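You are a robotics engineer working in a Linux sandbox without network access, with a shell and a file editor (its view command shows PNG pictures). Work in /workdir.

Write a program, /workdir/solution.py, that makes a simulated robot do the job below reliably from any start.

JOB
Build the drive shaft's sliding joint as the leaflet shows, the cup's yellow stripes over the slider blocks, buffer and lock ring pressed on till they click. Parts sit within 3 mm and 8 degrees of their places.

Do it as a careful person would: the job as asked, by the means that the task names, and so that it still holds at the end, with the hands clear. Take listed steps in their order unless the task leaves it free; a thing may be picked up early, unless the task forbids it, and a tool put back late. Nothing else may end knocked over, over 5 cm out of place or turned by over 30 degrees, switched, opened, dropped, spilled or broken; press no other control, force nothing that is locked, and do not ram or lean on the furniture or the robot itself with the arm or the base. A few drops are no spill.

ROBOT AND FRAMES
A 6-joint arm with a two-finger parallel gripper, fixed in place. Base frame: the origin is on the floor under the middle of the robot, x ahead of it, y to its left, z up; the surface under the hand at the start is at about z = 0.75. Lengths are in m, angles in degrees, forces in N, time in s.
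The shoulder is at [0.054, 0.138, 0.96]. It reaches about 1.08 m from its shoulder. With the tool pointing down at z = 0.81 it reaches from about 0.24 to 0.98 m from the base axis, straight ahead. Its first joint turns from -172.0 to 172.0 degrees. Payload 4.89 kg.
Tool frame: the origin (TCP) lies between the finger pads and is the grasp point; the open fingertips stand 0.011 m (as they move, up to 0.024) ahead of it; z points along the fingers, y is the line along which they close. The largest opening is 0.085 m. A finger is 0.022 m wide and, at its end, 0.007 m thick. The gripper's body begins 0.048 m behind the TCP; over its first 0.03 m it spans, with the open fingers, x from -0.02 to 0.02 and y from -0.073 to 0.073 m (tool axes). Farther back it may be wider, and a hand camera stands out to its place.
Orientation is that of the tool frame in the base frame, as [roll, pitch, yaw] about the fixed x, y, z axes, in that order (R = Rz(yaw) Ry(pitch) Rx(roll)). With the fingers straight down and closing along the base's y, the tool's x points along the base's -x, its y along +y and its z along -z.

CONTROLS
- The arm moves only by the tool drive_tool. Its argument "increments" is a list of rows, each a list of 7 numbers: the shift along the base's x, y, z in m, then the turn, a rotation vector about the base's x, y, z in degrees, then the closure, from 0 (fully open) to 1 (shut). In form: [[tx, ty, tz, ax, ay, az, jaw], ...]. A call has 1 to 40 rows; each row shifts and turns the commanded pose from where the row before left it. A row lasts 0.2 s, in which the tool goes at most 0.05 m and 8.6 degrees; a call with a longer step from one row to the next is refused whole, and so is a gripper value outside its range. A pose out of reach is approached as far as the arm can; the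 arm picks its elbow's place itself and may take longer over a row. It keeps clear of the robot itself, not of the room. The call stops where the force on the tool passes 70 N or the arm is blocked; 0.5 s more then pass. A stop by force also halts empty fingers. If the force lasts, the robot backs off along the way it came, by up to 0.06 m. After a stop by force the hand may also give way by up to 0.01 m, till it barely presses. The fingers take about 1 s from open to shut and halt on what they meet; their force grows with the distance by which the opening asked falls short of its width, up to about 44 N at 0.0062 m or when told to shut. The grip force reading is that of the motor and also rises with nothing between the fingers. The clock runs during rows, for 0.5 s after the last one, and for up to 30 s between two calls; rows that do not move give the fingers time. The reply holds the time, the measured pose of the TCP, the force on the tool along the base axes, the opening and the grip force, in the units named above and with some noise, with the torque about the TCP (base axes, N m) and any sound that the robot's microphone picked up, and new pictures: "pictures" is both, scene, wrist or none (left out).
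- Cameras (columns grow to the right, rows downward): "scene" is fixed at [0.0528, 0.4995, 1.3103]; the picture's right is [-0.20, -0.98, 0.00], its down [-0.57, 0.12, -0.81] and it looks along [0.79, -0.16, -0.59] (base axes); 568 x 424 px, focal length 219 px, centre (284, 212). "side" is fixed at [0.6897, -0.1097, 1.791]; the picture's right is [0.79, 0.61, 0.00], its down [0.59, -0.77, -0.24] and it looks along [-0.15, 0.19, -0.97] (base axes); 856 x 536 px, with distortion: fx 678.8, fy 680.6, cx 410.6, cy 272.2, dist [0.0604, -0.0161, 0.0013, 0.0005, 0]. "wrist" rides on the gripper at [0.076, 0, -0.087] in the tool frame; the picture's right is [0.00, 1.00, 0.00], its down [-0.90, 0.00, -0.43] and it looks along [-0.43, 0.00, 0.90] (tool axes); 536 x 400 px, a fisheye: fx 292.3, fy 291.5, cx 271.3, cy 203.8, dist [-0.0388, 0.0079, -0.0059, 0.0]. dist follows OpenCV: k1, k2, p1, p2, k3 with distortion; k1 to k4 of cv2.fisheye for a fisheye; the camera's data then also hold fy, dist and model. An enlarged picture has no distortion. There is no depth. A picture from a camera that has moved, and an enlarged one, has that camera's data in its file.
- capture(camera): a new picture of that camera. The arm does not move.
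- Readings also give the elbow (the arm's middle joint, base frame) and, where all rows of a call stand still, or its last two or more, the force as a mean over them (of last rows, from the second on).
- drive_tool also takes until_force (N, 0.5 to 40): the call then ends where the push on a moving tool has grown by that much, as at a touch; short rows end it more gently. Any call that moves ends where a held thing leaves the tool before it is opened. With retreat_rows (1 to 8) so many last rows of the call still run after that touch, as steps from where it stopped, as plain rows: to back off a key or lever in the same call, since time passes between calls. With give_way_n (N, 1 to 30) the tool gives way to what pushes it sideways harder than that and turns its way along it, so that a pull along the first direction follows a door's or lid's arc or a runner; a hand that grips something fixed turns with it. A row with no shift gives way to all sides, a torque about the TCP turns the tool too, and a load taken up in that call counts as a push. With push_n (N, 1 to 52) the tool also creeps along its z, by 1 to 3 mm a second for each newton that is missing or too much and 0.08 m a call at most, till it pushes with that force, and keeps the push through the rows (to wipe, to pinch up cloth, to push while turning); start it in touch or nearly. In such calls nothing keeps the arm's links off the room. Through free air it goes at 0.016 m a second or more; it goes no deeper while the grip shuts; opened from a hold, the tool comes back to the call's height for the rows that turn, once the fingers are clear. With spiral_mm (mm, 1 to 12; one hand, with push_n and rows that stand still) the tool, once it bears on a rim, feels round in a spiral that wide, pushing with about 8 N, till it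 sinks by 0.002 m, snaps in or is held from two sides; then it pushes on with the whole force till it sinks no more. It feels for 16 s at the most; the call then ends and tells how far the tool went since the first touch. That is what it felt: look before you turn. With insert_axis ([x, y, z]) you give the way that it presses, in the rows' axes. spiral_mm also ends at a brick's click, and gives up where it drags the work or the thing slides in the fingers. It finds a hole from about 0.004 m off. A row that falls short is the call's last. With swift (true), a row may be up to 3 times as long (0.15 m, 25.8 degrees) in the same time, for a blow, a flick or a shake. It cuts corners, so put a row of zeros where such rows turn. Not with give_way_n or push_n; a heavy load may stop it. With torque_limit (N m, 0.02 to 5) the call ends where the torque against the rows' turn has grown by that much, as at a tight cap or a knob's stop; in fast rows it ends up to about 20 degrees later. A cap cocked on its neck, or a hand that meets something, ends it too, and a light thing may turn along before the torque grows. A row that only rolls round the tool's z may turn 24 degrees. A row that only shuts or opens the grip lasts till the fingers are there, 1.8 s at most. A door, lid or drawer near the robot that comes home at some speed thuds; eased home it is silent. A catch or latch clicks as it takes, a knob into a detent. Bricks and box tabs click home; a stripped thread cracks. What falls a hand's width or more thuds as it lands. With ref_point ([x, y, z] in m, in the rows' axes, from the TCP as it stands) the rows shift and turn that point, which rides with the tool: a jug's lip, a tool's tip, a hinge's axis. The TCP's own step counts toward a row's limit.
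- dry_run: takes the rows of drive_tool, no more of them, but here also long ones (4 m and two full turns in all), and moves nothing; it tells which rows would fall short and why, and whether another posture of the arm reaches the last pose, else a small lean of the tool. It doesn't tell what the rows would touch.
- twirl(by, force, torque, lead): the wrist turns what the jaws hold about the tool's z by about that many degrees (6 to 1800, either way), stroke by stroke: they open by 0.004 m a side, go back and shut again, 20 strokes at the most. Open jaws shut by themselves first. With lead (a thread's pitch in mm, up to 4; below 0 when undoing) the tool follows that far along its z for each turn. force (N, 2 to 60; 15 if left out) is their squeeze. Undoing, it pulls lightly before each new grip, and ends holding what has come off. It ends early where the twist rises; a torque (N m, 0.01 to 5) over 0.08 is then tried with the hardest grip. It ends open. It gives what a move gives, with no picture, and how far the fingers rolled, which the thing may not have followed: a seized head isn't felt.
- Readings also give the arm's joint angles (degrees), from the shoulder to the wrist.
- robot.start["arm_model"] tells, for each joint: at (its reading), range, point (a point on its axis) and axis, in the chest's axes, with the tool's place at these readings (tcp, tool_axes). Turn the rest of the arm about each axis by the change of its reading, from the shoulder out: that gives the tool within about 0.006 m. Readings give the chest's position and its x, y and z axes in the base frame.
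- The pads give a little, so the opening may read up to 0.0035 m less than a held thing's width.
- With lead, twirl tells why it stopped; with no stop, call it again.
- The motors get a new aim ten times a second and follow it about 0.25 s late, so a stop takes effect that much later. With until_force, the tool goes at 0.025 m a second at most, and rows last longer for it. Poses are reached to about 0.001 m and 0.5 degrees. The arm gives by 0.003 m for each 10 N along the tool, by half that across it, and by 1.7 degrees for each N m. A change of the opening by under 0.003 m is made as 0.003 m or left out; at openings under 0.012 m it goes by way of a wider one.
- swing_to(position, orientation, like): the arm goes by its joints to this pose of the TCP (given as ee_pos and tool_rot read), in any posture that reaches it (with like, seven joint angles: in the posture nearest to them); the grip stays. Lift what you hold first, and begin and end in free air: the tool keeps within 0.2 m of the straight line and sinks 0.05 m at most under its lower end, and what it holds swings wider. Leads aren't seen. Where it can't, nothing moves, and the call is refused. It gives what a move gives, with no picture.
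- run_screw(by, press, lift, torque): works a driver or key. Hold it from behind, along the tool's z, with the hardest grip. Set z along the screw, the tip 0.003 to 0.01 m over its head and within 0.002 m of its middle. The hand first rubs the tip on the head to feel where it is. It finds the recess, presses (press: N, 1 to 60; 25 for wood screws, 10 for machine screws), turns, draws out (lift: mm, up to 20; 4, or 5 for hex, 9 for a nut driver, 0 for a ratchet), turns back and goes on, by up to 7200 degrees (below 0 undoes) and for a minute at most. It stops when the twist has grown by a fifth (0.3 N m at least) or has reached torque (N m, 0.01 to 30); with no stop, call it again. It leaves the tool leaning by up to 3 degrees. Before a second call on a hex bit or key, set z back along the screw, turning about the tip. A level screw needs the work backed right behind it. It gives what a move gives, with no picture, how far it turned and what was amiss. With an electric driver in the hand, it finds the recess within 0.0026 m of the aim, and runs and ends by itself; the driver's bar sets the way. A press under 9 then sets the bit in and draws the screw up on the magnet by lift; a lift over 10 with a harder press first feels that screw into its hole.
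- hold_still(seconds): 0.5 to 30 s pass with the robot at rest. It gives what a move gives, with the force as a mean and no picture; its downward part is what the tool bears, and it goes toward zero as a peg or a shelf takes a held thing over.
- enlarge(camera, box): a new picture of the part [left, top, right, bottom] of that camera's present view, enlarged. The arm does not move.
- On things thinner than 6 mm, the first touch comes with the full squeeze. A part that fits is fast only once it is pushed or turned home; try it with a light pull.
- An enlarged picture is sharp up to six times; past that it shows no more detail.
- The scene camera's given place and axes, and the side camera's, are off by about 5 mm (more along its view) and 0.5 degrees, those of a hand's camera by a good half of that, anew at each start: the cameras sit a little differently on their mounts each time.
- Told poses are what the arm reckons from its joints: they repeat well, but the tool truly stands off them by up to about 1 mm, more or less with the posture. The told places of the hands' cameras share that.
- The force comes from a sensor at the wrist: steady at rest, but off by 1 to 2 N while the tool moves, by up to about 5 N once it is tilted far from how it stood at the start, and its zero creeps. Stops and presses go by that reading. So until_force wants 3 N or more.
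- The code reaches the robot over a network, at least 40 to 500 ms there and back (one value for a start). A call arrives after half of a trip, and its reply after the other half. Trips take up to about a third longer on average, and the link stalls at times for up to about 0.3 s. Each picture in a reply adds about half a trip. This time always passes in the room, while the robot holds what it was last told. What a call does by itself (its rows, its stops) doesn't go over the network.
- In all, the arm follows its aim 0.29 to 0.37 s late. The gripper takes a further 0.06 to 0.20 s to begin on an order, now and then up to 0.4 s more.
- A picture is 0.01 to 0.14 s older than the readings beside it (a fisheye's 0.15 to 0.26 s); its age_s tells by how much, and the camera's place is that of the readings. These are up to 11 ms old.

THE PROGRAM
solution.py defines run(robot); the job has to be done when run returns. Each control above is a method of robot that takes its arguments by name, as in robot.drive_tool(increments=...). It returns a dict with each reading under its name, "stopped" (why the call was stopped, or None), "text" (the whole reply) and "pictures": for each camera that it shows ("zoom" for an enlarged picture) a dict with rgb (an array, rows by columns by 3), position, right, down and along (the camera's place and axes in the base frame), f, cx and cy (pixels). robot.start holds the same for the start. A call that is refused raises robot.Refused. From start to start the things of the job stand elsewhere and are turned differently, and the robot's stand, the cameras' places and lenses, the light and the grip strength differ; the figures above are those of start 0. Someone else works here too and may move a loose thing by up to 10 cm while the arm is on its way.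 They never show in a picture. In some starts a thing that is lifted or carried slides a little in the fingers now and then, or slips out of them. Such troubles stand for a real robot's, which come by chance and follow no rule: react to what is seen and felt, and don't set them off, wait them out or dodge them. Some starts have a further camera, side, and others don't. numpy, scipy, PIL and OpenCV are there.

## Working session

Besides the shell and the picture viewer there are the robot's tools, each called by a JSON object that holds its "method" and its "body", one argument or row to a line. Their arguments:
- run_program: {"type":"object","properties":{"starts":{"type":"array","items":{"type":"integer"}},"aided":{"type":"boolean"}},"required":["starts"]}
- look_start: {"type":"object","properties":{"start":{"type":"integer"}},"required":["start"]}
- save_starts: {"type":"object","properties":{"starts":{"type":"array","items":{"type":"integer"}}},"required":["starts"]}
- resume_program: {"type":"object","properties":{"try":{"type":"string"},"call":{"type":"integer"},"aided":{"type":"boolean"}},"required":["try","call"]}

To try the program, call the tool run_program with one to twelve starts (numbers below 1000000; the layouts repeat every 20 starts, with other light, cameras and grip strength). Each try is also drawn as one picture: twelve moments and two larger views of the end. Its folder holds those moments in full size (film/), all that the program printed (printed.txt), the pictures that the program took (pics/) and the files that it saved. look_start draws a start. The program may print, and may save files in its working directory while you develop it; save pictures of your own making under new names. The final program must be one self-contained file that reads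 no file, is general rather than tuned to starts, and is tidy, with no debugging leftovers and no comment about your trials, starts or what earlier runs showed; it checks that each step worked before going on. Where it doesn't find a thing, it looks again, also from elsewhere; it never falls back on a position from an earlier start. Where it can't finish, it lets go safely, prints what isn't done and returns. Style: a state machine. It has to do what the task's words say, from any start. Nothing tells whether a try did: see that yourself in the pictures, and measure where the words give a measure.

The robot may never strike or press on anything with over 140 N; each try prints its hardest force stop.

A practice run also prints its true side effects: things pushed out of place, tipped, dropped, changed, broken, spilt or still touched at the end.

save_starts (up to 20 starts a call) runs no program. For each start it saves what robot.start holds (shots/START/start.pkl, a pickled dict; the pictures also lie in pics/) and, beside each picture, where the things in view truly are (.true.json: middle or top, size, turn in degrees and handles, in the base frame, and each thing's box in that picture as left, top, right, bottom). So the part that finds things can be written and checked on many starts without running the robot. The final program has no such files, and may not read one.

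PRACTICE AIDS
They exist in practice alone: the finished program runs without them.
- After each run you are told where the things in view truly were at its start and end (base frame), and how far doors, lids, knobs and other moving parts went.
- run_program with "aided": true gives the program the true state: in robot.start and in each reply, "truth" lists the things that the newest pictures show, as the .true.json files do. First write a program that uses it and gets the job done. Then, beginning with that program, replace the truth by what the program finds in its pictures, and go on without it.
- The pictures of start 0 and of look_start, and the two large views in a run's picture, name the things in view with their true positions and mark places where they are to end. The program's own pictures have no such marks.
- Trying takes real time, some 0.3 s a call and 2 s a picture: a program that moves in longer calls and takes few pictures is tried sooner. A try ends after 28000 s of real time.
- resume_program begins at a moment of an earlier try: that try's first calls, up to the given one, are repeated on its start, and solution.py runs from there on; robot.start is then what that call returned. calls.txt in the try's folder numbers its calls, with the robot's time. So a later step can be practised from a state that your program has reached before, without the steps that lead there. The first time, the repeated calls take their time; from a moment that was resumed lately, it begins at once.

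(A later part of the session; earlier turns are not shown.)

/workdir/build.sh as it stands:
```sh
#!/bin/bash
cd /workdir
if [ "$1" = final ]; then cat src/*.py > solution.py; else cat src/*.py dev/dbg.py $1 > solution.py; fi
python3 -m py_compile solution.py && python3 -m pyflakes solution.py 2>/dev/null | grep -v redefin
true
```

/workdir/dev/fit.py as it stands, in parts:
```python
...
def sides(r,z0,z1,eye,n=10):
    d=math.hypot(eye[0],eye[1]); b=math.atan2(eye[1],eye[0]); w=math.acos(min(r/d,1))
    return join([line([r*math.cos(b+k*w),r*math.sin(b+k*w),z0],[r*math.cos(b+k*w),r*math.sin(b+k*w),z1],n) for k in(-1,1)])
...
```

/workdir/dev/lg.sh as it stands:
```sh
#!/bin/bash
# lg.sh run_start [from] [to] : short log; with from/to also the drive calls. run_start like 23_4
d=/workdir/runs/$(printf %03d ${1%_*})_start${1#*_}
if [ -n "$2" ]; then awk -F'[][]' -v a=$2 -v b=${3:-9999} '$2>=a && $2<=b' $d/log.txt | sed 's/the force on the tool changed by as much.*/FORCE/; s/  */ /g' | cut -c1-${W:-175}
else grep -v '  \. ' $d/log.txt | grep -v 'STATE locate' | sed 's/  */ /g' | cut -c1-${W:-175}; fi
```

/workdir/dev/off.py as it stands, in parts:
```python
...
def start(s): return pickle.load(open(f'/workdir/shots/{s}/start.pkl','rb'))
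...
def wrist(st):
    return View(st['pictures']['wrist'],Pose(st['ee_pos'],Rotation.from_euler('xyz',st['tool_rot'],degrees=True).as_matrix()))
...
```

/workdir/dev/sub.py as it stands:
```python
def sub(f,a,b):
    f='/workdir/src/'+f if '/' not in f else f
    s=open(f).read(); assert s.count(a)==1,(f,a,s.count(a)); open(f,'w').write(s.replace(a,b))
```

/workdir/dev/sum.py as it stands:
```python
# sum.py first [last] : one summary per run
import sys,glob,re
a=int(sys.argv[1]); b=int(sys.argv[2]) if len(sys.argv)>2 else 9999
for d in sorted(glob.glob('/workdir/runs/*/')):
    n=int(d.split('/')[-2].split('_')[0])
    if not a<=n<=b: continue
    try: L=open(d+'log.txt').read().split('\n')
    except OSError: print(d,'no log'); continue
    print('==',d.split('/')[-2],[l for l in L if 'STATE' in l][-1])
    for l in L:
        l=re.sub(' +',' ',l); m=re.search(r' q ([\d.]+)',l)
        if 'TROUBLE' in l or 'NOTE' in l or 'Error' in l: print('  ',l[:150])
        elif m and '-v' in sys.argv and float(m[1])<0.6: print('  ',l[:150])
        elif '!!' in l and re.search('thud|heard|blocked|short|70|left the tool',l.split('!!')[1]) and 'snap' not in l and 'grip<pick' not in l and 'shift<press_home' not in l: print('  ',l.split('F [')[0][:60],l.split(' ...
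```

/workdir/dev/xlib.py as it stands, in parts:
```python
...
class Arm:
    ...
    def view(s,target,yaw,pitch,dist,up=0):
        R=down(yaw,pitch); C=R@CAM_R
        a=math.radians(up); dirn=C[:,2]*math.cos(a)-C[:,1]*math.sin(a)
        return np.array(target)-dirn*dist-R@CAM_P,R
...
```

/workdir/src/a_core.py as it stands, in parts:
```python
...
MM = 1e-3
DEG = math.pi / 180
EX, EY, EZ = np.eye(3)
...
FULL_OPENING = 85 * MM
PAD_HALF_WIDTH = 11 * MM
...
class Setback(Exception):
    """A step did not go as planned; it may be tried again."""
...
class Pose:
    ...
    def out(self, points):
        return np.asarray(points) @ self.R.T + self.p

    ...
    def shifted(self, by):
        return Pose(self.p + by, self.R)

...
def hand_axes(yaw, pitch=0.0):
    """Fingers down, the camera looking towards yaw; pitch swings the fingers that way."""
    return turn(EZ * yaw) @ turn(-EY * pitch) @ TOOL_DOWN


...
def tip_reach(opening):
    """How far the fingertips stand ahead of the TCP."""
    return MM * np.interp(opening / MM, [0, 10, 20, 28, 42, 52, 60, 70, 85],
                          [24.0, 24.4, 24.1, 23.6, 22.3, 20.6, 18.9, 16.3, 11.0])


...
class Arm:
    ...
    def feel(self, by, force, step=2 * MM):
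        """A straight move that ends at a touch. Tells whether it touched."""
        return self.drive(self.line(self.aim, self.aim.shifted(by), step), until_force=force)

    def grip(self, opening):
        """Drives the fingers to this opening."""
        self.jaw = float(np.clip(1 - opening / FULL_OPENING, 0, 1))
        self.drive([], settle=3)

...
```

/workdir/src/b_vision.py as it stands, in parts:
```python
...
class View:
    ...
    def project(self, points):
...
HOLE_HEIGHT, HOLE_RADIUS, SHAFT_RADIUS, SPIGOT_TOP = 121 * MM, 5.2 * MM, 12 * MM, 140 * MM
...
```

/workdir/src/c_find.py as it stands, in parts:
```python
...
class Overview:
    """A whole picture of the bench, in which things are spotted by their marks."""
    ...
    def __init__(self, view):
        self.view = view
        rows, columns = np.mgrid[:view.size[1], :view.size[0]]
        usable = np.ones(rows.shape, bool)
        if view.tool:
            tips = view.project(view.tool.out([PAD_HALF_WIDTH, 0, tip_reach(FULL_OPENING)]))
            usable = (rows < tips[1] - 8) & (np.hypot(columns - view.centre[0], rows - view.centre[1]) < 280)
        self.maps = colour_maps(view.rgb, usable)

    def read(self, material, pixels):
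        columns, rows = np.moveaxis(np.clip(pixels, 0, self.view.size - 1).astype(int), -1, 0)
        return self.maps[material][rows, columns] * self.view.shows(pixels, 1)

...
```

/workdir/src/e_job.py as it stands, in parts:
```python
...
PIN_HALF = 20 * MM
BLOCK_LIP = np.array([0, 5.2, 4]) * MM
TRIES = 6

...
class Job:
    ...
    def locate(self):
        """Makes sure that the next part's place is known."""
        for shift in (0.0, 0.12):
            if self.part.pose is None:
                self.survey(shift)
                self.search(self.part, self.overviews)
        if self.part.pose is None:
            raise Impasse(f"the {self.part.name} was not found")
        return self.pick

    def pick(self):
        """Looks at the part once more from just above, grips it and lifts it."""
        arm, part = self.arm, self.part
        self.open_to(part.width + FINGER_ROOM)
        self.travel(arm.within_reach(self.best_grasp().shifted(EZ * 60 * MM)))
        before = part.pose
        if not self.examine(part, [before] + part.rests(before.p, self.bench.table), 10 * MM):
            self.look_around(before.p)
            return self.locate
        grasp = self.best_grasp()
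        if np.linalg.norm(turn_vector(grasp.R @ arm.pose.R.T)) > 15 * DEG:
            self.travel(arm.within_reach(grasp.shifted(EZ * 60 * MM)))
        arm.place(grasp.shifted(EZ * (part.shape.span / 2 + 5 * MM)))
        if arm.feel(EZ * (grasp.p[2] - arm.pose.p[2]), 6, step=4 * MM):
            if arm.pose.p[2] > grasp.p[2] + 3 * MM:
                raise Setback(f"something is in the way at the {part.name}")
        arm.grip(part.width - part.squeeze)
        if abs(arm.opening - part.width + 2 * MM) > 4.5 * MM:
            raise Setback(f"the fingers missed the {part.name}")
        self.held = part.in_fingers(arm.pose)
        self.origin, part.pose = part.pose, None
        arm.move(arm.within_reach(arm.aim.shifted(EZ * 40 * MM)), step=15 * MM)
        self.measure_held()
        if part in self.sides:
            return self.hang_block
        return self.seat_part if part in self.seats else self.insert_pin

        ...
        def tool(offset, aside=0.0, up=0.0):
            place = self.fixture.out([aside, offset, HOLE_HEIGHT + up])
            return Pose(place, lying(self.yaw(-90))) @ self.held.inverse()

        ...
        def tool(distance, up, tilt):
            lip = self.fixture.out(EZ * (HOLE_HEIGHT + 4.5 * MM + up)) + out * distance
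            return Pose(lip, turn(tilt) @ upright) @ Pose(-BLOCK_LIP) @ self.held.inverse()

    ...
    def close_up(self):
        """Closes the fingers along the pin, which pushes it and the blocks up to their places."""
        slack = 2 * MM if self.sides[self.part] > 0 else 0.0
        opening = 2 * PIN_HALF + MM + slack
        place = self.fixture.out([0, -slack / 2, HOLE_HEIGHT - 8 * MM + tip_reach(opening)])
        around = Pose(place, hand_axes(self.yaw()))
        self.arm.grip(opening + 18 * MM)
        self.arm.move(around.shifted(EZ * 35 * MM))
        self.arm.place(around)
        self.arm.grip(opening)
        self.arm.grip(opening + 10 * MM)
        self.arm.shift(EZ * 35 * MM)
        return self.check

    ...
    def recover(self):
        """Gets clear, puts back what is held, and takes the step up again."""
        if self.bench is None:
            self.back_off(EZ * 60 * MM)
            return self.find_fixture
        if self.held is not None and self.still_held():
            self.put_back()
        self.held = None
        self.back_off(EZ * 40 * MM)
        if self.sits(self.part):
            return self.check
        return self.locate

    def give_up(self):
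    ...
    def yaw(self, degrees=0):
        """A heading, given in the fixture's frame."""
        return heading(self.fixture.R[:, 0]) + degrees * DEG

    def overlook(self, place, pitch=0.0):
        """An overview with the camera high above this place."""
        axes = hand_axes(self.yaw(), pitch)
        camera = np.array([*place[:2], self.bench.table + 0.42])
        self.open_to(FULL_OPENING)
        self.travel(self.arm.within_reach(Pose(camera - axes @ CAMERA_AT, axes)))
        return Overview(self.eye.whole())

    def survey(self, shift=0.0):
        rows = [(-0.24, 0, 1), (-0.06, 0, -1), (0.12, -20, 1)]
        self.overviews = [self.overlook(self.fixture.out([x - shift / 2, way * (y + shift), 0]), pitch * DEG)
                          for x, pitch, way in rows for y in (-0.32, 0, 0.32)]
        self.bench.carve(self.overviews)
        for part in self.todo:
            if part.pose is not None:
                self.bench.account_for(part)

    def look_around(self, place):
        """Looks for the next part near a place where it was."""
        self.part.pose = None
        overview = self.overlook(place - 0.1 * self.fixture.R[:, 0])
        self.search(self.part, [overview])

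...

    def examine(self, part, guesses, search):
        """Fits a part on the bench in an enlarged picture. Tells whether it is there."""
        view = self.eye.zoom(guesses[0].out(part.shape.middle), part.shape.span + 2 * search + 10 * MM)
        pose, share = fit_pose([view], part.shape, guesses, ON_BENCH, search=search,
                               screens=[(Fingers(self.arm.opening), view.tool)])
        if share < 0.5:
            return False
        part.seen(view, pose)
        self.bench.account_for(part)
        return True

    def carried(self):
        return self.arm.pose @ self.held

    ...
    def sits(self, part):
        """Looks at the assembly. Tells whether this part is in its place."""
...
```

View /tmp/m.png

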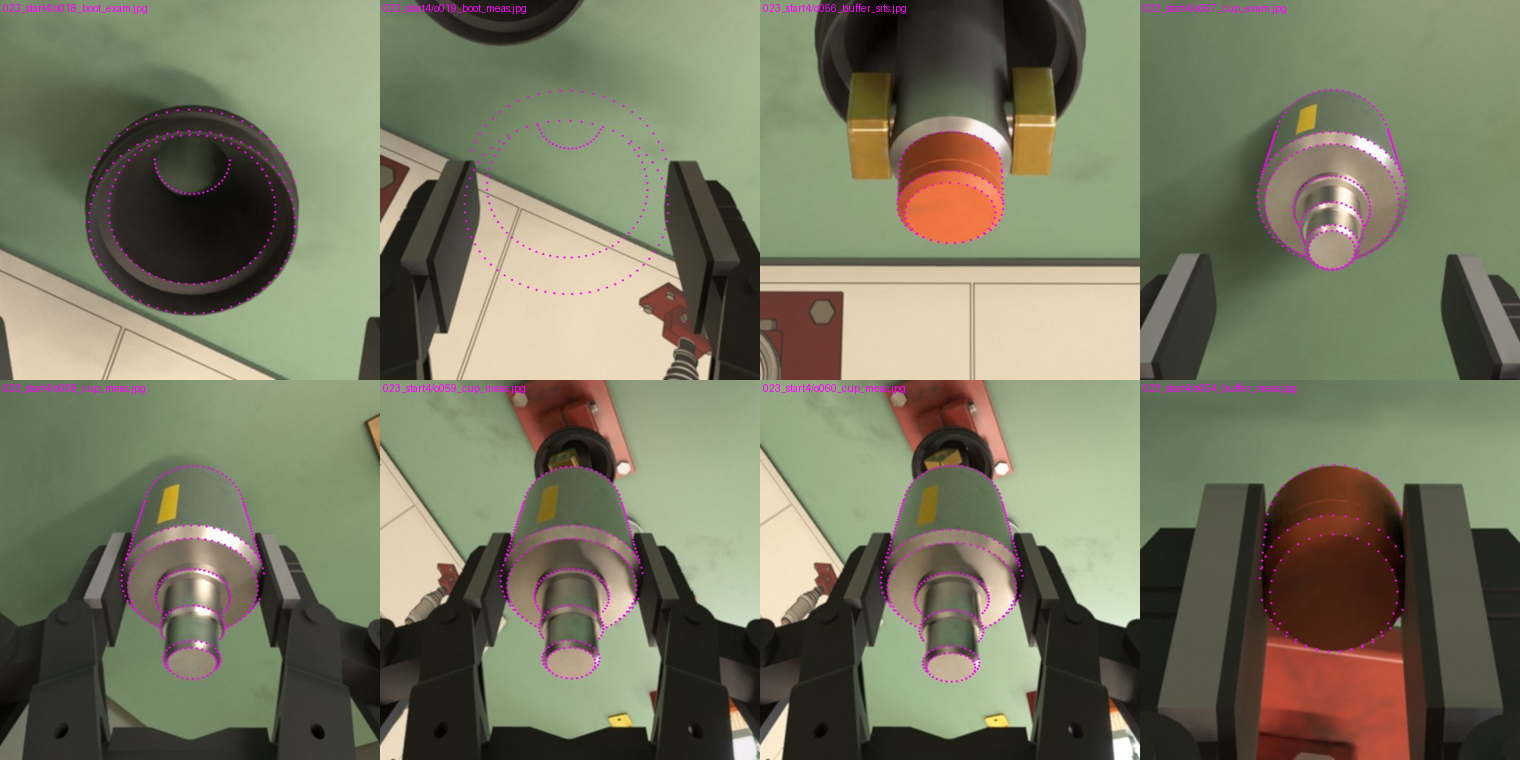

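View /tmp/m2.png

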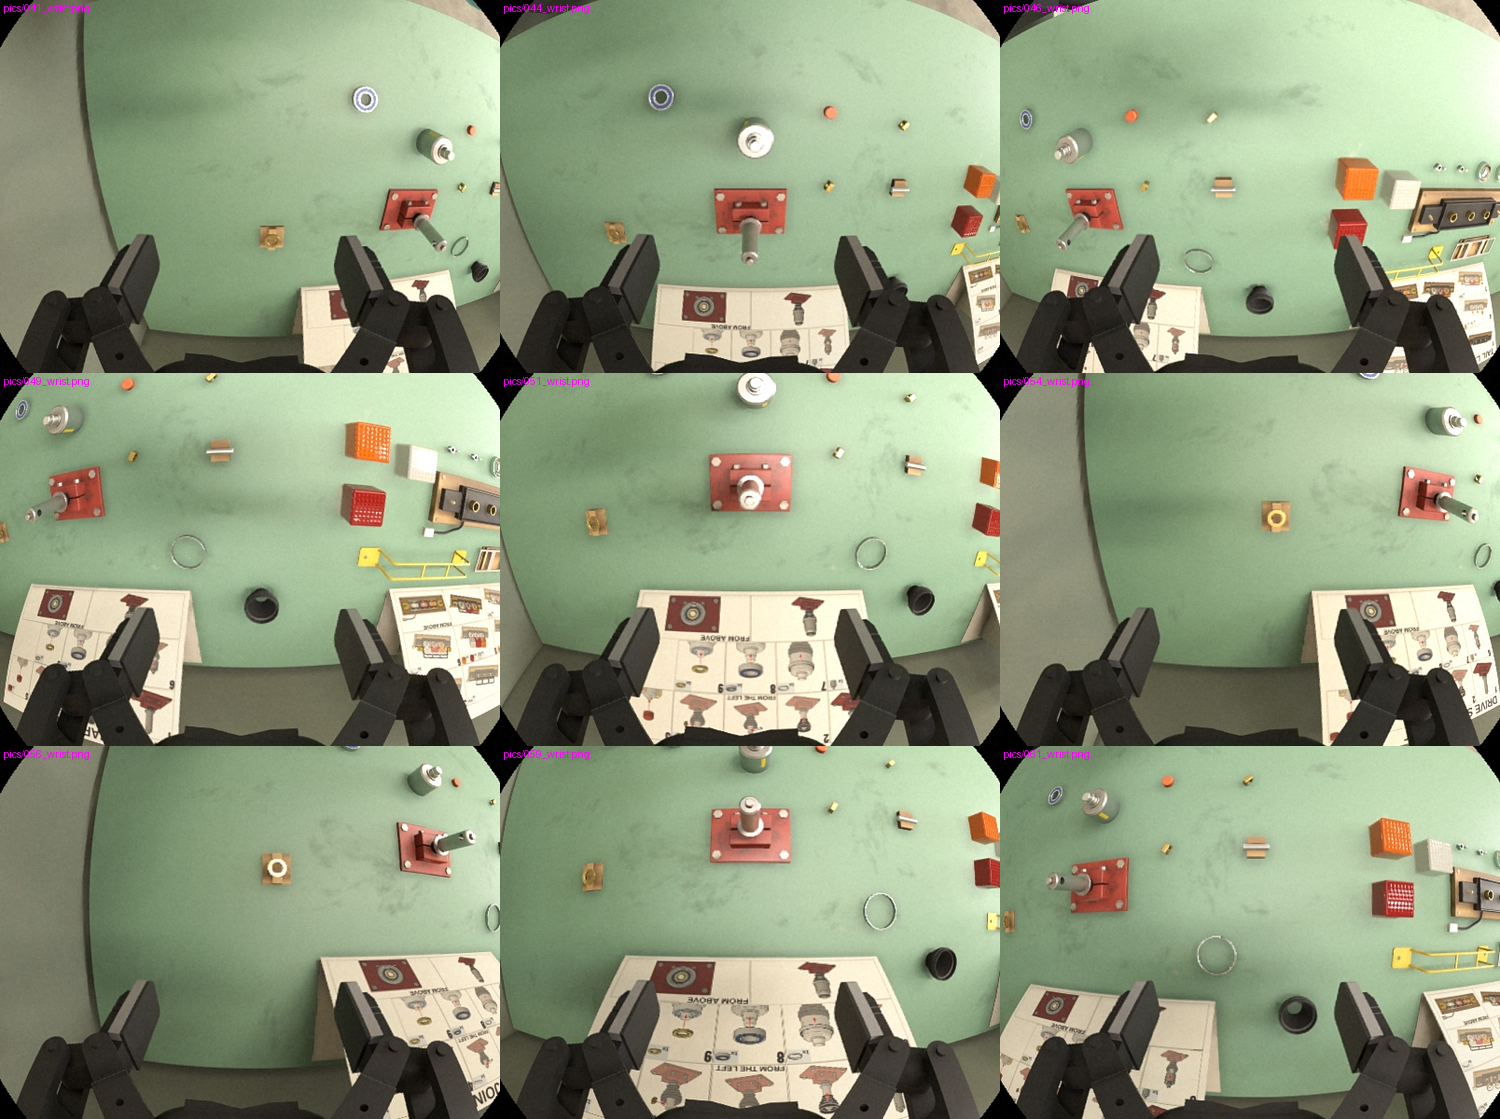

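```bash
cd /workdir && grep -B1 'move<seat_part' runs/023_start4/log.txt | grep advance | awk -F'[][]' '$2>320' | sed 's/  */ /g; s/shift<advance<lower<seat_part//' | cut -c1-100 | head -14; dev/lg.sh 23_4 262 273 | grep -v TRUTH; for r in 23_2 23_3 22_0; do dev/lg.sh $r 1 | grep -A14 'STATE seat_part cup' | grep -E 'advance|meas' | cut -c1-130; done
```

```text
[335] .  [ 0.7 1.4 171.5] [180.0, 0.3, -111.6] F [0.5 2.7 2.9] w52.1 g47 
[344] .  [ 0.4 0.1 171.8] [179.9, 2.4, -111.3] F [-0.5 2. 4.4] w52.1 g48 
[352] .  [ 0.6 -0.5 171.8] [179.7, 3.3, -110.8] F [-0.3 2.8 4.3] w52.1 g48 
[361] .  [ -0.6 -1.2 172. ] [-180.0, 5.1, -110.8] F [1.4 2.5 3. ] w52.1 g47 
[370] .  [ 0.5 0.7 170.9] [179.8, 5.4, -110.8] F [1.9 1.6 3.4] w52.1 g47 
[377] .  [ -0.7 -3.5 172.8] [179.6, 8.9, -109.7] F [-0.4 1.9 3.7] w52.1 g47 
[408] .  [ 0.7 0.1 172.1] [-180.0, 0.1, -110.9] F [1.7 2.9 4. ] w52.1 g46 
[416] .  [ -0.4 -0.1 174.6] [179.4, 1.3, -110.9] F [-1.7 0.9 3.7] w52.1 g45 
[424] .  [ 0.7 -0.1 174. ] [179.6, 1.5, -110.9] F [-0.8 0.3 2.8] w52.1 g45 
[432] .  [ -0.5 -0.9 173.9] [179.6, 2.4, -110.9] F [0.8 1.8 4.6] w52.1 g45 
[439] .  [ -0.3 -0. 173.8] [179.6, 2.3, -110.9] F [0. 0.6 4.8] w52.1 g45 
[447] .  [ -0.1 -1.9 173.7] [179.4, 2.4, -110.9] F [-1.6 1.4 4.3] w52.1 g45 
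[476] .  [ -0.3 -1. 172.3] [179.9, 0.2, -110.8] F [-0.6 0.9 4.5] w52.1 g45 
[483] .  [ 0. -0.2 172.4] [179.9, 0.1, -110.8] F [-0.9 1. 3.9] w52.1 g46 
[262] . shift<hang_block [ 1. -21.4 139.3] [179.7, -0.1, -90.5] F [-3.4 -1.9 -1.7] w16.7 g46 
[263] . shift<unload<let_go<hang_block [ 0.9 -21.2 139.3] [179.9, -0.1, -90.6] F [-0.5 -0.1 -2.6] w16.7 g46 
[264] . grip<let_go<hang_block [ 0.9 -21.4 140.1] [179.9, -0.1, -90.6] F [ 0.2 0.1 -0.4] w25.6 g0 
[265] . shift<let_go<hang_block [ 1.1 -21.4 170.5] [179.9, -0.1, -90.6] F [ 0. 0.6 -0.1] w25.6 g0 
[265] STATE close_up right slider block t558 cpu27
[266] . grip<close_up [ 1.1 -21.4 170.4] [179.9, -0.1, -90.6] F [ 0.2 0.7 -0.4] w58.7 g0 
[267] . move<close_up [ -0.1 0.3 170.6] [179.7, 0.0, 179.6] F [0.4 0.1 0.3] w58.7 g0 
[268] . move<place<close_up [ 0.1 0.3 135.5] [179.7, 0.0, 179.6] F [ 0.7 -0. 0.2] w58.7 g0 
[269] . grip<close_up [ 0.1 0.3 135.5] [179.7, 0.0, 179.6] F [0.6 0.2 0.4] w40.9 g0 
[270] . grip<close_up [ 0.1 0.3 135.5] [179.7, 0.0, 179.6] F [0.5 0.2 0.3] w50.7 g0 
[271] . shift<close_up [ -0.2 0.3 170.1] [179.7, 0.0, 179.6] F [0.4 0.4 0.1] w50.7 g0 
[271] STATE check right slider block t572 cpu27
[272] . move<travel<sits<check [-41.7 0.3 205.4] [179.6, 20.2, 179.6] F [ 1.1 -0.8 -0.1] w85.1 g0 
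[273] fit o050_block_sits q 0.84 p [579.9 14.4 870.1] moved [0. 0.4 0. ] rot [-0.1 0.2 0.2] err [-1.1, 0.4, 0.1] yaw 90 tilt 0
[273] fit o051_pin_sits q 0.00 p [579.9 31. 870.1] moved [0. 0. 0.] rot [0. 0. 0.] err [-0.1, -0.0, -0.9] yaw 92 tilt 11
[273] STATE locate buffer t575 cpu27
[273] STATE pick buffer t575 cpu27
[228] fit o042_cup_meas q 0.84 p [ 502.3 -459.9 947.3] moved [-0.1 -0.1 0. ] rot [ 0. -0.1 -0. ] err [0.3, 0.1, 0.3] yaw -135 tilt
[230] . rest<advance<lower<seat_part [ 0.8 -0.5 198.8] [-179.3, 0.6, 74.9] F [-0.6 -0.3 -7.1] w51.5 g39 
[231] . feel<advance<lower<seat_part [ 1.2 -0.3 146.9] [-179.3, 0.6, 74.9] F [-0.8 -0.2 -5.9] w51.5 g39 !! stopped in row 27: FORC
[232] . shift<advance<lower<seat_part [ 1.2 -0.3 146.9] [-179.4, 0.6, 74.9] F [-1. 0.1 -3.9] w51.5 g39 
[233] . shift<advance<lower<seat_part [ 1.1 -0.2 146.9] [-179.4, 0.6, 74.9] F [-1.4 0.8 3.3] w51.5 g39 
[226] fit o044_cup_meas q 0.81 p [579. 29.3 947.4] moved [ 0. -0. 0.] rot [-0. 0. 0.] err [-0.0, 0.3, 0.4] yaw 90 tilt 0
[230] . rest<advance<lower<seat_part [ -0.5 0.7 200.4] [179.6, 0.9, 120.6] F [ 0.8 0.1 -6.3] w51.9 g45 
[231] . feel<advance<lower<seat_part [ -0.6 1.1 148.3] [179.6, 0.8, 120.6] F [ 0.3 0.1 -5.8] w51.9 g45 !! stopped in row 28: FORCE
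[232] . shift<advance<lower<seat_part [ -0.6 1.1 148.3] [179.6, 0.8, 120.6] F [ 0. 0.2 -3.2] w51.9 g46 
[233] . shift<advance<lower<seat_part [ -0.6 1.1 148.3] [179.6, 0.8, 120.6] F [-0.9 0.4 4.6] w51.9 g45 
[231] fit o044_cup_meas q 0.92 p [580. 80. 945.7] moved [ 0. 0. -0.] rot [ 0. 0. -0.] err [0.0, 0.0, -0.3] yaw 90 tilt 0
[234] . rest<advance<lower<seat_part [ 0. 0.1 198.9] [179.8, 0.2, -100.4] F [-0.7 -0.4 -5.8] w52.1 g41 
[235] . feel<advance<lower<seat_part [ -0.5 0.5 146.7] [179.9, 0.1, -100.4] F [-1.4 -0.9 -1.9] w52.1 g42 
[236] . shift<advance<lower<seat_part [ -0.5 0.4 146.7] [179.9, 0.1, -100.4] F [-1.1 -0.8 -1.5] w52.1 g41 
[237] . shift<advance<lower<seat_part [ -0.5 0.4 146.7] [-180.0, 0.1, -100.4] F [-1.2 -0.8 3.4] w52.1 g42 
```

```bash
cd /workdir && python3 - <<'E'
exec(open('dev/sub.py').read())
sub('c_find.py','''            tips = view.project(view.tool.out([PAD_HALF_WIDTH, 0, tip_reach(FULL_OPENING)]))
            usable = (rows < tips[1] - 8) & (np.hypot(columns - view.centre[0], rows - view.centre[1]) < 280)
''','''            corners = [[PAD_HALF_WIDTH, side * FULL_OPENING / 2, tip_reach(FULL_OPENING)] for side in (-1, 1)]
            (left, top), (right, _) = view.project(view.tool.out(corners))
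            between = (columns > left + 14) & (columns < right - 14) & (rows < 0.9 * view.size[1])
            lit = np.hypot(columns - view.centre[0], rows - view.centre[1]) < 280
            usable = lit & (between | (rows < top - 8))
''')
sub('e_job.py','''        slack = 2 * MM if self.sides[self.part] > 0 else 0.0
        opening = 2 * PIN_HALF + MM + slack
        place = self.fixture.out([0, -slack / 2, HOLE_HEIGHT - 8 * MM + tip_reach(opening)])
''','''        opening, offset = (43 * MM, -MM) if self.sides.get(self.part) == 1 else (39 * MM, 0)
        place = self.fixture.out([0, offset, HOLE_HEIGHT - 8 * MM + tip_reach(opening)])
''')
sub('e_job.py','''        self.arm.grip(opening + 10 * MM)
''','''        self.arm.grip(opening + 12 * MM)
''')
sub('e_job.py','''        arm.place(grasp.shifted(EZ * (part.shape.span / 2 + 5 * MM)))
        if arm.feel(EZ * (grasp.p[2] - arm.pose.p[2]), 6, step=4 * MM):
            if arm.pose.p[2] > grasp.p[2] + 3 * MM:
                raise Setback(f"something is in the way at the {part.name}")
        arm.grip''','''        arm.place(grasp.shifted(EZ * (part.shape.span / 2 + 5 * MM)))
        self.confirm_unmoved()
        if arm.feel(EZ * (grasp.p[2] - arm.pose.p[2]), 5, step=4 * MM):
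            if arm.pose.p[2] > grasp.p[2] + 3 * MM:
                raise Setback(f"something is in the way at the {part.name}")
        self.confirm_unmoved()
        arm.grip''')
sub('e_job.py','''    def carried(self):''','''    def confirm_unmoved(self):
        part, before = self.part, self.part.pose
        if not self.examine(part, [before], 4 * MM, 0.35) or np.linalg.norm(part.pose.p - before.p) > 2.5 * MM:
            raise Setback(f"the {part.name} has moved")
        part.pose = before

    def carried(self):''')
sub('e_job.py','def examine(self, part, guesses, search):','def examine(self, part, guesses, search, enough=0.5):')
sub('e_job.py','''        if share < 0.5:
            return False
        part.seen''','''        if share < enough:
            return False
        part.seen''')
sub('e_job.py','''        if self.sits(self.part):
            return self.check
        return self.locate
''','''        if self.part.pose is None:
            if self.sits(self.part):
                return self.check
            self.look_around(self.origin.p)
        return self.locate
''')
E
./build.sh; cat > /tmp/a.py <<'E'
exec(open('/workdir/dev/off.py').read())
st=start(3); v=wrist(st); o=Overview(v); im=v.rgb.copy(); im[o.maps['seen']==0]//=3; im[o.maps['seen']==0,0]+=100
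st=start(11); v=wrist(st); o=Overview(v); im2=v.rgb.copy(); im2[o.maps['seen']==0]//=3; im2[o.maps['seen']==0,0]+=100
cv2.imwrite('/tmp/m.png',np.hstack([im,im2])[...,::-1])
E
python3 /tmp/a.py
```

```text
(no output)
```

View /tmp/m.png

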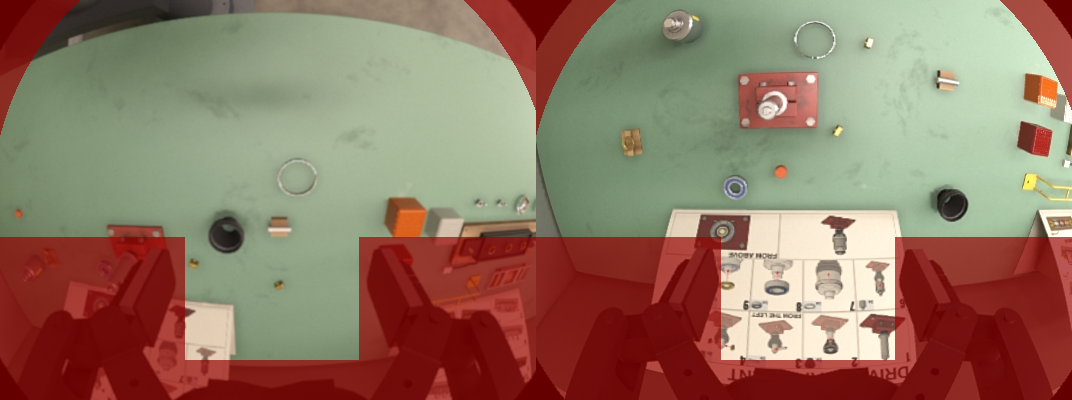

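```bash
cd /workdir && python3 - <<'E'
exec(open('dev/sub.py').read())
sub('e_job.py','''    def overlook(self, place, pitch=0.0):
        """An overview with the camera high above this place."""
        axes = hand_axes(self.yaw(), pitch)''','''    def overlook(self, place):
        """An overview with the camera high above this place."""
        axes = hand_axes(self.yaw())''')
sub('e_job.py','''        rows = [(-0.24, 0, 1), (-0.06, 0, -1), (0.12, -20, 1)]
        self.overviews = [self.overlook(self.fixture.out([x - shift / 2, way * (y + shift), 0]), pitch * DEG)
                          for x, pitch, way in rows for y in (-0.32, 0, 0.32)]''','''        self.overviews = [self.overlook(self.fixture.out([x - shift / 2, way * (y + shift), 0]))
                          for x, way in [(-0.24, 1), (-0.06, -1), (0.12, 1)] for y in (-0.32, 0, 0.32)]''')
sub('e_job.py','TRIES = 6','TRIES = 4')
E
./build.sh
```

```text
(no output)
```

{"method": "run_program", "body": {
  "starts": [1,4,5,6,7,8],
  "aided": true
}}

```text
start 1: the program ran to its end; ended at 877 s after 483 calls; force stops 0; side effects: none; picture: runs/024_start1/film.png
truly, at the start (base frame, m): rubber boot middle [0.784, 0.519, 0.775], turned -80.0 degrees; cross pin middle [0.531, 0.455, 0.765], turned -90.0 degrees; slider block middle [0.527, 0.314, 0.758], turned -121.0 degrees; slider block middle [0.411, 0.442, 0.758], turned 44.0 degrees; striped drive cup middle [0.439, 0.187, 0.79], turned 29.0 degrees; boot band middle [0.697, 0.394, 0.754], turned -112.0 degrees; stub bearing middle [0.374, 0.042, 0.756], turned -79.0 degrees; end buffer middle [0.401, 0.305, 0.756], turned -132.0 degrees; lock ring middle [0.635, -0.1, 0.764], turned -90.0 degrees
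truly, at the end (base frame, m): rubber boot middle [0.58, 0.18, 0.83], turned -120.0 degrees; cross pin middle [0.58, 0.18, 0.871], turned 89.0 degrees; slider block middle [0.58, 0.196, 0.87], turned 92.0 degrees; slider block middle [0.581, 0.163, 0.87], turned 90.0 degrees; striped drive cup middle [0.58, 0.18, 0.887], turned -89.0 degrees; boot band middle [0.58, 0.18, 0.851], turned 168.0 degrees; stub bearing middle [0.581, 0.18, 0.911], turned -90.0 degrees; end buffer middle [0.58, 0.18, 0.889], turned -169.0 degrees; lock ring middle [0.58, 0.18, 0.919], turned -80.0 degrees; drive shaft leaflet middle [0.869, 0.18, 0.883], turned -90.0 degrees
The sliding joint is assembled.

start 4: the program ran to its end; ended at 699 s after 345 calls; force stops 0; side effects: none; picture: runs/024_start4/film.png
truly, at the start (base frame, m): rubber boot middle [0.709, 0.029, 0.775], turned 100.0 degrees; cross pin middle [0.531, 0.305, 0.765], turned -90.0 degrees; slider block middle [0.436, 0.222, 0.758], turned -79.0 degrees; slider block middle [0.334, 0.281, 0.758], turned -5.0 degrees; striped drive cup middle [0.59, -0.379, 0.79], turned 169.0 degrees; boot band middle [0.581, 0.169, 0.754], turned 142.0 degrees; stub bearing middle [0.516, -0.126, 0.756], turned 160.0 degrees; end buffer middle [0.488, 0.044, 0.756], turned -90.0 degrees; lock ring middle [0.635, -0.25, 0.764], turned -90.0 degrees
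truly, at the end (base frame, m): rubber boot middle [0.58, 0.03, 0.83], turned 70.0 degrees; cross pin middle [0.58, 0.03, 0.871], turned 91.0 degrees; slider block middle [0.58, 0.046, 0.87], turned 89.0 degrees; slider block middle [0.58, 0.014, 0.87], turned 89.0 degrees; striped drive cup middle [0.58, 0.03, 0.887], turned -90.0 degrees; boot band middle [0.58, 0.03, 0.851], turned 122.0 degrees; stub bearing middle [0.581, 0.03, 0.911], turned -180.0 degrees; end buffer middle [0.58, 0.03, 0.889], turned -101.0 degrees; lock ring middle [0.58, 0.03, 0.919], turned -70.0 degrees; drive shaft leaflet middle [0.866, 0.036, 0.883], turned -91.0 degrees
The sliding joint is assembled.

start 5: the program ran to its end; ended at 696 s after 395 calls; force stops 0; side effects: none; picture: runs/024_start5/film.png
truly, at the start (base frame, m): rubber boot middle [0.842, 0.36, 0.775], turned -29.0 degrees; cross pin middle [0.681, 0.255, 0.765], turned -90.0 degrees; slider block middle [0.836, 0.187, 0.758], turned 116.0 degrees; slider block middle [0.617, 0.027, 0.758], turned 93.0 degrees; striped drive cup middle [0.639, -0.151, 0.79], turned 58.0 degrees; boot band middle [0.846, -0.038, 0.754], turned 33.0 degrees; stub bearing middle [0.651, -0.233, 0.756], turned 67.0 degrees; end buffer middle [0.881, -0.194, 0.756], turned -150.0 degrees; lock ring middle [0.785, -0.3, 0.764], turned -90.0 degrees
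truly, at the end (base frame, m): rubber boot middle [0.73, -0.02, 0.83], turned -49.0 degrees; cross pin middle [0.73, -0.02, 0.871], turned 91.0 degrees; slider block middle [0.73, -0.004, 0.87], turned -90.0 degrees; slider block middle [0.73, -0.036, 0.87], turned 90.0 degrees; striped drive cup middle [0.73, -0.021, 0.887], turned 90.0 degrees; boot band middle [0.73, -0.02, 0.851], turned 123.0 degrees; stub bearing middle [0.73, -0.021, 0.911], turned 87.0 degrees; end buffer middle [0.73, -0.02, 0.889], turned -142.0 degrees; lock ring middle [0.73, -0.021, 0.919], turned -71.0 degrees; drive shaft leaflet middle [1.019, -0.02, 0.883], turned -90.0 degrees
The sliding joint is assembled.

start 6: the program ran to its end; ended at 785 s after 437 calls; force stops 0; side effects: none; picture: runs/024_start6/film.png
truly, at the start (base frame, m): rubber boot middle [0.591, 0.279, 0.775], turned -124.0 degrees; cross pin middle [0.531, 0.405, 0.765], turned -90.0 degrees; slider block middle [0.657, 0.443, 0.758], turned -148.0 degrees; slider block middle [0.703, 0.533, 0.758], turned -73.0 degrees; striped drive cup middle [0.39, -0.207, 0.79], turned -167.0 degrees; boot band middle [0.626, -0.031, 0.754], turned -41.0 degrees; stub bearing middle [0.418, 0.006, 0.756], turned 51.0 degrees; end buffer middle [0.479, -0.086, 0.756], turned 13.0 degrees; lock ring middle [0.635, -0.15, 0.764], turned -90.0 degrees
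truly, at the end (base frame, m): rubber boot middle [0.58, 0.13, 0.83], turned -154.0 degrees; cross pin middle [0.58, 0.13, 0.871], turned 89.0 degrees; slider block middle [0.58, 0.147, 0.87], turned 90.0 degrees; slider block middle [0.58, 0.114, 0.87], turned -89.0 degrees; striped drive cup middle [0.58, 0.13, 0.887], turned -90.0 degrees; boot band middle [0.58, 0.13, 0.851], turned -38.0 degrees; stub bearing middle [0.58, 0.13, 0.911], turned 51.0 degrees; end buffer middle [0.58, 0.13, 0.889], turned 10.0 degrees; lock ring middle [0.58, 0.13, 0.919], turned -80.0 degrees; drive shaft leaflet middle [0.861, 0.203, 0.883], turned -90.0 degrees
The sliding joint is assembled.

start 7: the program ran to its end; ended at 316 s after 151 calls; force stops 0; side effects: none; picture: runs/024_start7/film.png
truly, at the start (base frame, m): rubber boot middle [0.572, 0.189, 0.775], turned 92.0 degrees; cross pin middle [0.531, 0.305, 0.765], turned -90.0 degrees; slider block middle [0.668, 0.048, 0.758], turned -25.0 degrees; slider block middle [0.619, 0.264, 0.758], turned -176.0 degrees; striped drive cup middle [0.312, -0.1, 0.79], turned 60.0 degrees; boot band middle [0.415, 0.037, 0.754], turned 67.0 degrees; stub bearing middle [0.633, -0.158, 0.756], turned -95.0 degrees; end buffer middle [0.626, -0.078, 0.756], turned -31.0 degrees; lock ring middle [0.635, -0.25, 0.764], turned -90.0 degrees; drive shaft leaflet middle [0.866, -0.08, 0.883], turned -90.0 degrees
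truly, at the end (base frame, m): rubber boot middle [0.597, 0.173, 0.774], turned 62.0 degrees; cross pin middle [0.531, 0.305, 0.765], turned -90.0 degrees; slider block middle [0.668, 0.048, 0.758], turned -25.0 degrees; slider block middle [0.619, 0.264, 0.758], turned -176.0 degrees; striped drive cup middle [0.312, -0.1, 0.79], turned 60.0 degrees; boot band middle [0.415, 0.037, 0.754], turned 67.0 degrees; stub bearing middle [0.633, -0.158, 0.756], turned -95.0 degrees; end buffer middle [0.626, -0.078, 0.756], turned -31.0 degrees; lock ring middle [0.635, -0.25, 0.764], turned -90.0 degrees; amber lens middle [0.505, 0.525, 0.776], turned -90.0 degrees; red lens middle [0.605, 0.525, 0.776], turned -90.0 degrees; white lens middle [0.525, 0.618, 0.776], turned -90.0 degrees; wire guard middle [0.705, 0.68, 0.782], turned -90.0 degrees
Stopped: the boot was not found. Not fitted: boot, cross pin, left slider block, right slider block, buffer, cup, band, bearing, lock ring.

start 8: the program ran to its end; ended at 286 s after 160 calls; force stops 0; side effects: none; picture: runs/024_start8/film.png
truly, at the start (base frame, m): rubber boot middle [0.51, 0.236, 0.775], turned 167.0 degrees; cross pin middle [0.631, 0.405, 0.765], turned -90.0 degrees; slider block middle [0.559, 0.122, 0.758], turned -160.0 degrees; slider block middle [0.713, 0.34, 0.758], turned -177.0 degrees; striped drive cup middle [0.762, 0.026, 0.79], turned 117.0 degrees; boot band middle [0.769, 0.233, 0.754], turned 124.0 degrees; stub bearing middle [0.58, 0.019, 0.756], turned -100.0 degrees; end buffer middle [0.67, 0.226, 0.756], turned 3.0 degrees; lock ring middle [0.735, -0.15, 0.764], turned -90.0 degrees
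truly, at the end (base frame, m): rubber boot middle [0.512, 0.271, 0.774], turned 146.0 degrees; cross pin middle [0.631, 0.405, 0.765], turned -90.0 degrees; slider block middle [0.559, 0.122, 0.758], turned -160.0 degrees; slider block middle [0.713, 0.34, 0.758], turned -177.0 degrees; striped drive cup middle [0.762, 0.026, 0.79], turned 117.0 degrees; boot band middle [0.769, 0.233, 0.754], turned 124.0 degrees; stub bearing middle [0.58, 0.019, 0.756], turned -100.0 degrees; end buffer middle [0.67, 0.226, 0.756], turned 3.0 degrees; lock ring middle [0.735, -0.15, 0.764], turned -90.0 degrees; red lens middle [0.705, 0.625, 0.776], turned -90.0 degrees; amber lens middle [0.605, 0.625, 0.776], turned -90.0 degrees; white lens middle [0.625, 0.718, 0.776], turned -90.0 degrees; wire guard middle [0.805, 0.78, 0.782], turned -90.0 degrees
Stopped: the boot was not found. Not fitted: boot, cross pin, left slider block, right slider block, buffer, cup, band, bearing, lock ring.
```

```bash
cd /workdir; python3 dev/sum.py 24 | cut -c1-160; for s in 7 8; do dev/lg.sh 24_$s 1 | grep -A18 'STATE pick boot' | grep -v 'shift<place' | cut -c1-165 | head -20; done
```

```text
== 024_start1 [482] STATE finish  t873 cpu21
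   [158] TROUBLE Setback the cross pin would not go in
== 024_start4 [344] STATE finish  t696 cpu19
   [218] . shift<unload<press_home [ -1.4 0.1 168.9] [-179.9, 0  stopped in row 6: the held thing left the tool; the commanded pose is now the m
== 024_start5 [394] STATE finish  t693 cpu19
   [138] TROUBLE Setback the left slider block missed the pin
== 024_start6 [436] STATE finish  t782 cpu25
   [260] . shift<unload<press_home [ -0.9 -0.5 169.1] [-180.0,   stopped in row 6: the held thing left the tool; the commanded pose is now the m
== 024_start7 [150] STATE give_up boot t312 cpu20
   [80] . move<pick [ -8.2 157.5 92.6] [-180.0, -0.2, -160.1]   stopped in row 6: the held thing left the tool; the commanded pose is now the m
   [80] TROUBLE Setback the arm was stopped: stopped in row 6: the held thing left the tool; the commanded pose is now the measured one
   [150] TROUBLE Impasse the boot was not found
== 024_start8 [159] STATE give_up boot t282 cpu21
   [89] . move<pick [-169.8 105.1 92.6] [179.9, -0.1, -150.0]   stopped in row 6: the held thing left the tool; the commanded pose is now the m
   [89] TROUBLE Setback the arm was stopped: stopped in row 6: the held thing left the tool; the commanded pose is now the measured one
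   [159] TROUBLE Impasse the boot was not found
[72] STATE pick boot t144 cpu12
[73] . move<travel<pick [ -9.1 158.1 112.9] [179.9, 0.1, -160.1] F [0.6 0.1 0.1] w69.3 g0 
[74] fit o013_boot_exam q 0.69 p [571.2 189. 774.8] moved [ 0.5 0. -0.3] rot [-0. 0. 0.] err [-0.8, 0.0, -0.2] yaw 92 tilt 0
[75] . move<place<pick [ -8.4 158. 96.5] [179.9, 0.1, -160.1] F [0.3 0.1 0.5] w69.3 g0 
[76] fit o014_boot_exam q 0.68 p [571.4 188.9 774.7] moved [ 0.2 -0.2 -0.1] rot [-0. 0. -0.] err [-0.6, -0.1, -0.3] yaw 92 tilt 0
[77] . feel<pick [ -8.3 158.2 52.5] [179.9, 0.1, -160.1] F [ 0.7 -0.1 0.5] w69.3 g0 
[78] fit o015_boot_exam q 0.58 p [571.9 188.9 774.9] moved [ 0.7 -0.1 0. ] rot [ 0. 0. -0.] err [-0.1, -0.1, -0.1] yaw 92 tilt 0
[79] . grip<pick [ -8.3 158.1 53.3] [179.9, 0.1, -160.1] F [0.4 0. 1.9] w55.3 g2 
[80] . move<pick [ -8.2 157.5 92.6] [-180.0, -0.2, -160.1] F [-0.1 0. -0.4] w54.2 g0 !! stopped in row 6: the held thing left the tool; the commanded pose is now the
[80] TROUBLE Setback the arm was stopped: stopped in row 6: the held thing left the tool; the commanded pose is now the measured one
[80] STATE recover boot t160 cpu13
[81] fit o016_boot_meas q 0.04 p [574.7 188.5 814.1] moved [-3.4 -0.9 -0. ] rot [0. 0.1 0. ] err [-16.3, 22.5, 40.1] yaw 67 tilt 67
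[81] fit o017_boot_meas q 0.10 p [559.5 190.2 813. ] moved [16. 5.9 0.5] rot [-0. 13.4 0. ] err [-31.5, 24.2, 39.0] yaw 67 tilt 67
[82] . shift<back_off<recover [ -8.3 157.6 132.7] [-180.0, -0.2, -160.1] F [-0.1 -0.1 -0.3] w54.2 g0 
[83] . move<travel<sits<recover [-41.2 -0.1 205.4] [-179.9, 19.9, -179.7] F [-0.3 -0.1 0.8] w85.1 g0 
[84] fit o018_boot_sits q 0.04 p [580.2 25.8 834.5] moved [ 0.4 -4.9 3.9] rot [-0.1 -0. -0. ] err [-16.8, -147.2, 60.5] yaw 62 tilt 67
[85] . move<travel<overlook<look_around [-32. 158.6 333.9] [180.0, -0.2, -180.0] F [-0.1 0. -0.2] w85.1 g0 
[87] . move<travel<search<look_around [-25.7 125.8 250.5] [-179.9, -0.2, -162.5] F [ 0.5 -0.1 0.3] w85.1 g0 
[88] fit o019_boot_exam q 0.12 p [585.6 167.1 775.1] moved [-10.9 -2.7 -0.1] rot [ 0. 0. -0.] err [-11.4, -5.9, 1.1] yaw 62 tilt 67
[80] STATE pick boot t137 cpu13
[81] . move<travel<pick [-170.6 104.4 113.3] [-179.9, 0.1, -150.0] F [ 0.4 0.1 -0.2] w69.3 g0 
[82] fit o017_boot_exam q 0.63 p [509.9 235.4 774.1] moved [ 0.3 0.4 -0.4] rot [-0. 0. 0.] err [-0.1, -0.6, -0.9] yaw 167 tilt 0
[83] . move<place<pick [-170.6 104.2 96.7] [-179.9, 0.1, -150.0] F [0.1 0.5 0.1] w69.3 g0 
[85] fit o018_boot_exam q 0.62 p [509.9 235.3 773.7] moved [-0.1 -0.1 -0.4] rot [-0. 0. -0.] err [-0.1, -0.7, -1.3] yaw 167 tilt 0
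[86] . feel<pick [-170.6 105.4 52.4] [-179.9, 0.1, -150.0] F [ 0.2 -0.4 1.3] w69.3 g0 
[87] fit o019_boot_exam q 0.56 p [510.1 235.6 774.2] moved [0.2 0.3 0.1] rot [ 0. -0. 0.] err [0.1, -0.4, -0.8] yaw 167 tilt 0
[88] . grip<pick [-170.3 105.2 53. ] [-179.9, 0.1, -150.0] F [ 0. -0.4 2.6] w55.1 g2 
[89] . move<pick [-169.8 105.1 92.6] [179.9, -0.1, -150.0] F [-0.1 -0.2 -0.4] w54.1 g0 !! stopped in row 6: the held thing left the tool; the commanded pose is now t
[89] TROUBLE Setback the arm was stopped: stopped in row 6: the held thing left the tool; the commanded pose is now the measured one
[89] STATE recover boot t151 cpu13
[90] fit o020_boot_meas q 0.08 p [509.5 234.6 813.7] moved [ 1.2 -0.1 0. ] rot [-0. 0.5 -0. ] err [-20.5, -25.4, 39.7] yaw 147 tilt 67
[90] fit o021_boot_meas q 0.11 p [505.6 237.6 804.3] moved [7.5 4.5 8.9] rot [ 0. 11. -0.] err [-24.4, -22.4, 30.3] yaw 147 tilt 67
[91] . shift<back_off<recover [-170.3 105.1 132.8] [179.9, -0.1, -150.0] F [ 0. 0.2 -0.4] w54.1 g0 
[92] . move<travel<sits<recover [-41.4 0.1 205.4] [179.7, 19.9, -179.9] F [ 0.3 0.9 -0.4] w85.1 g0 
[93] fit o022_boot_sits q 0.03 p [680. 134. 827.9] moved [-0.2 4.3 -2.1] rot [-0. 0.1 0. ] err [168.0, -137.0, 53.9] yaw 146 tilt 67
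[94] . move<travel<overlook<look_around [-194.6 105.5 333.9] [-179.9, -0.1, 179.6] F [ 0.2 -0.1 0.5] w85.1 g0 
[96] . move<travel<search<look_around [-206.9 117.9 250.8] [179.6, -0.2, -149.0] F [ 0.6 0.2 -0.3] w85.1 g0 
```

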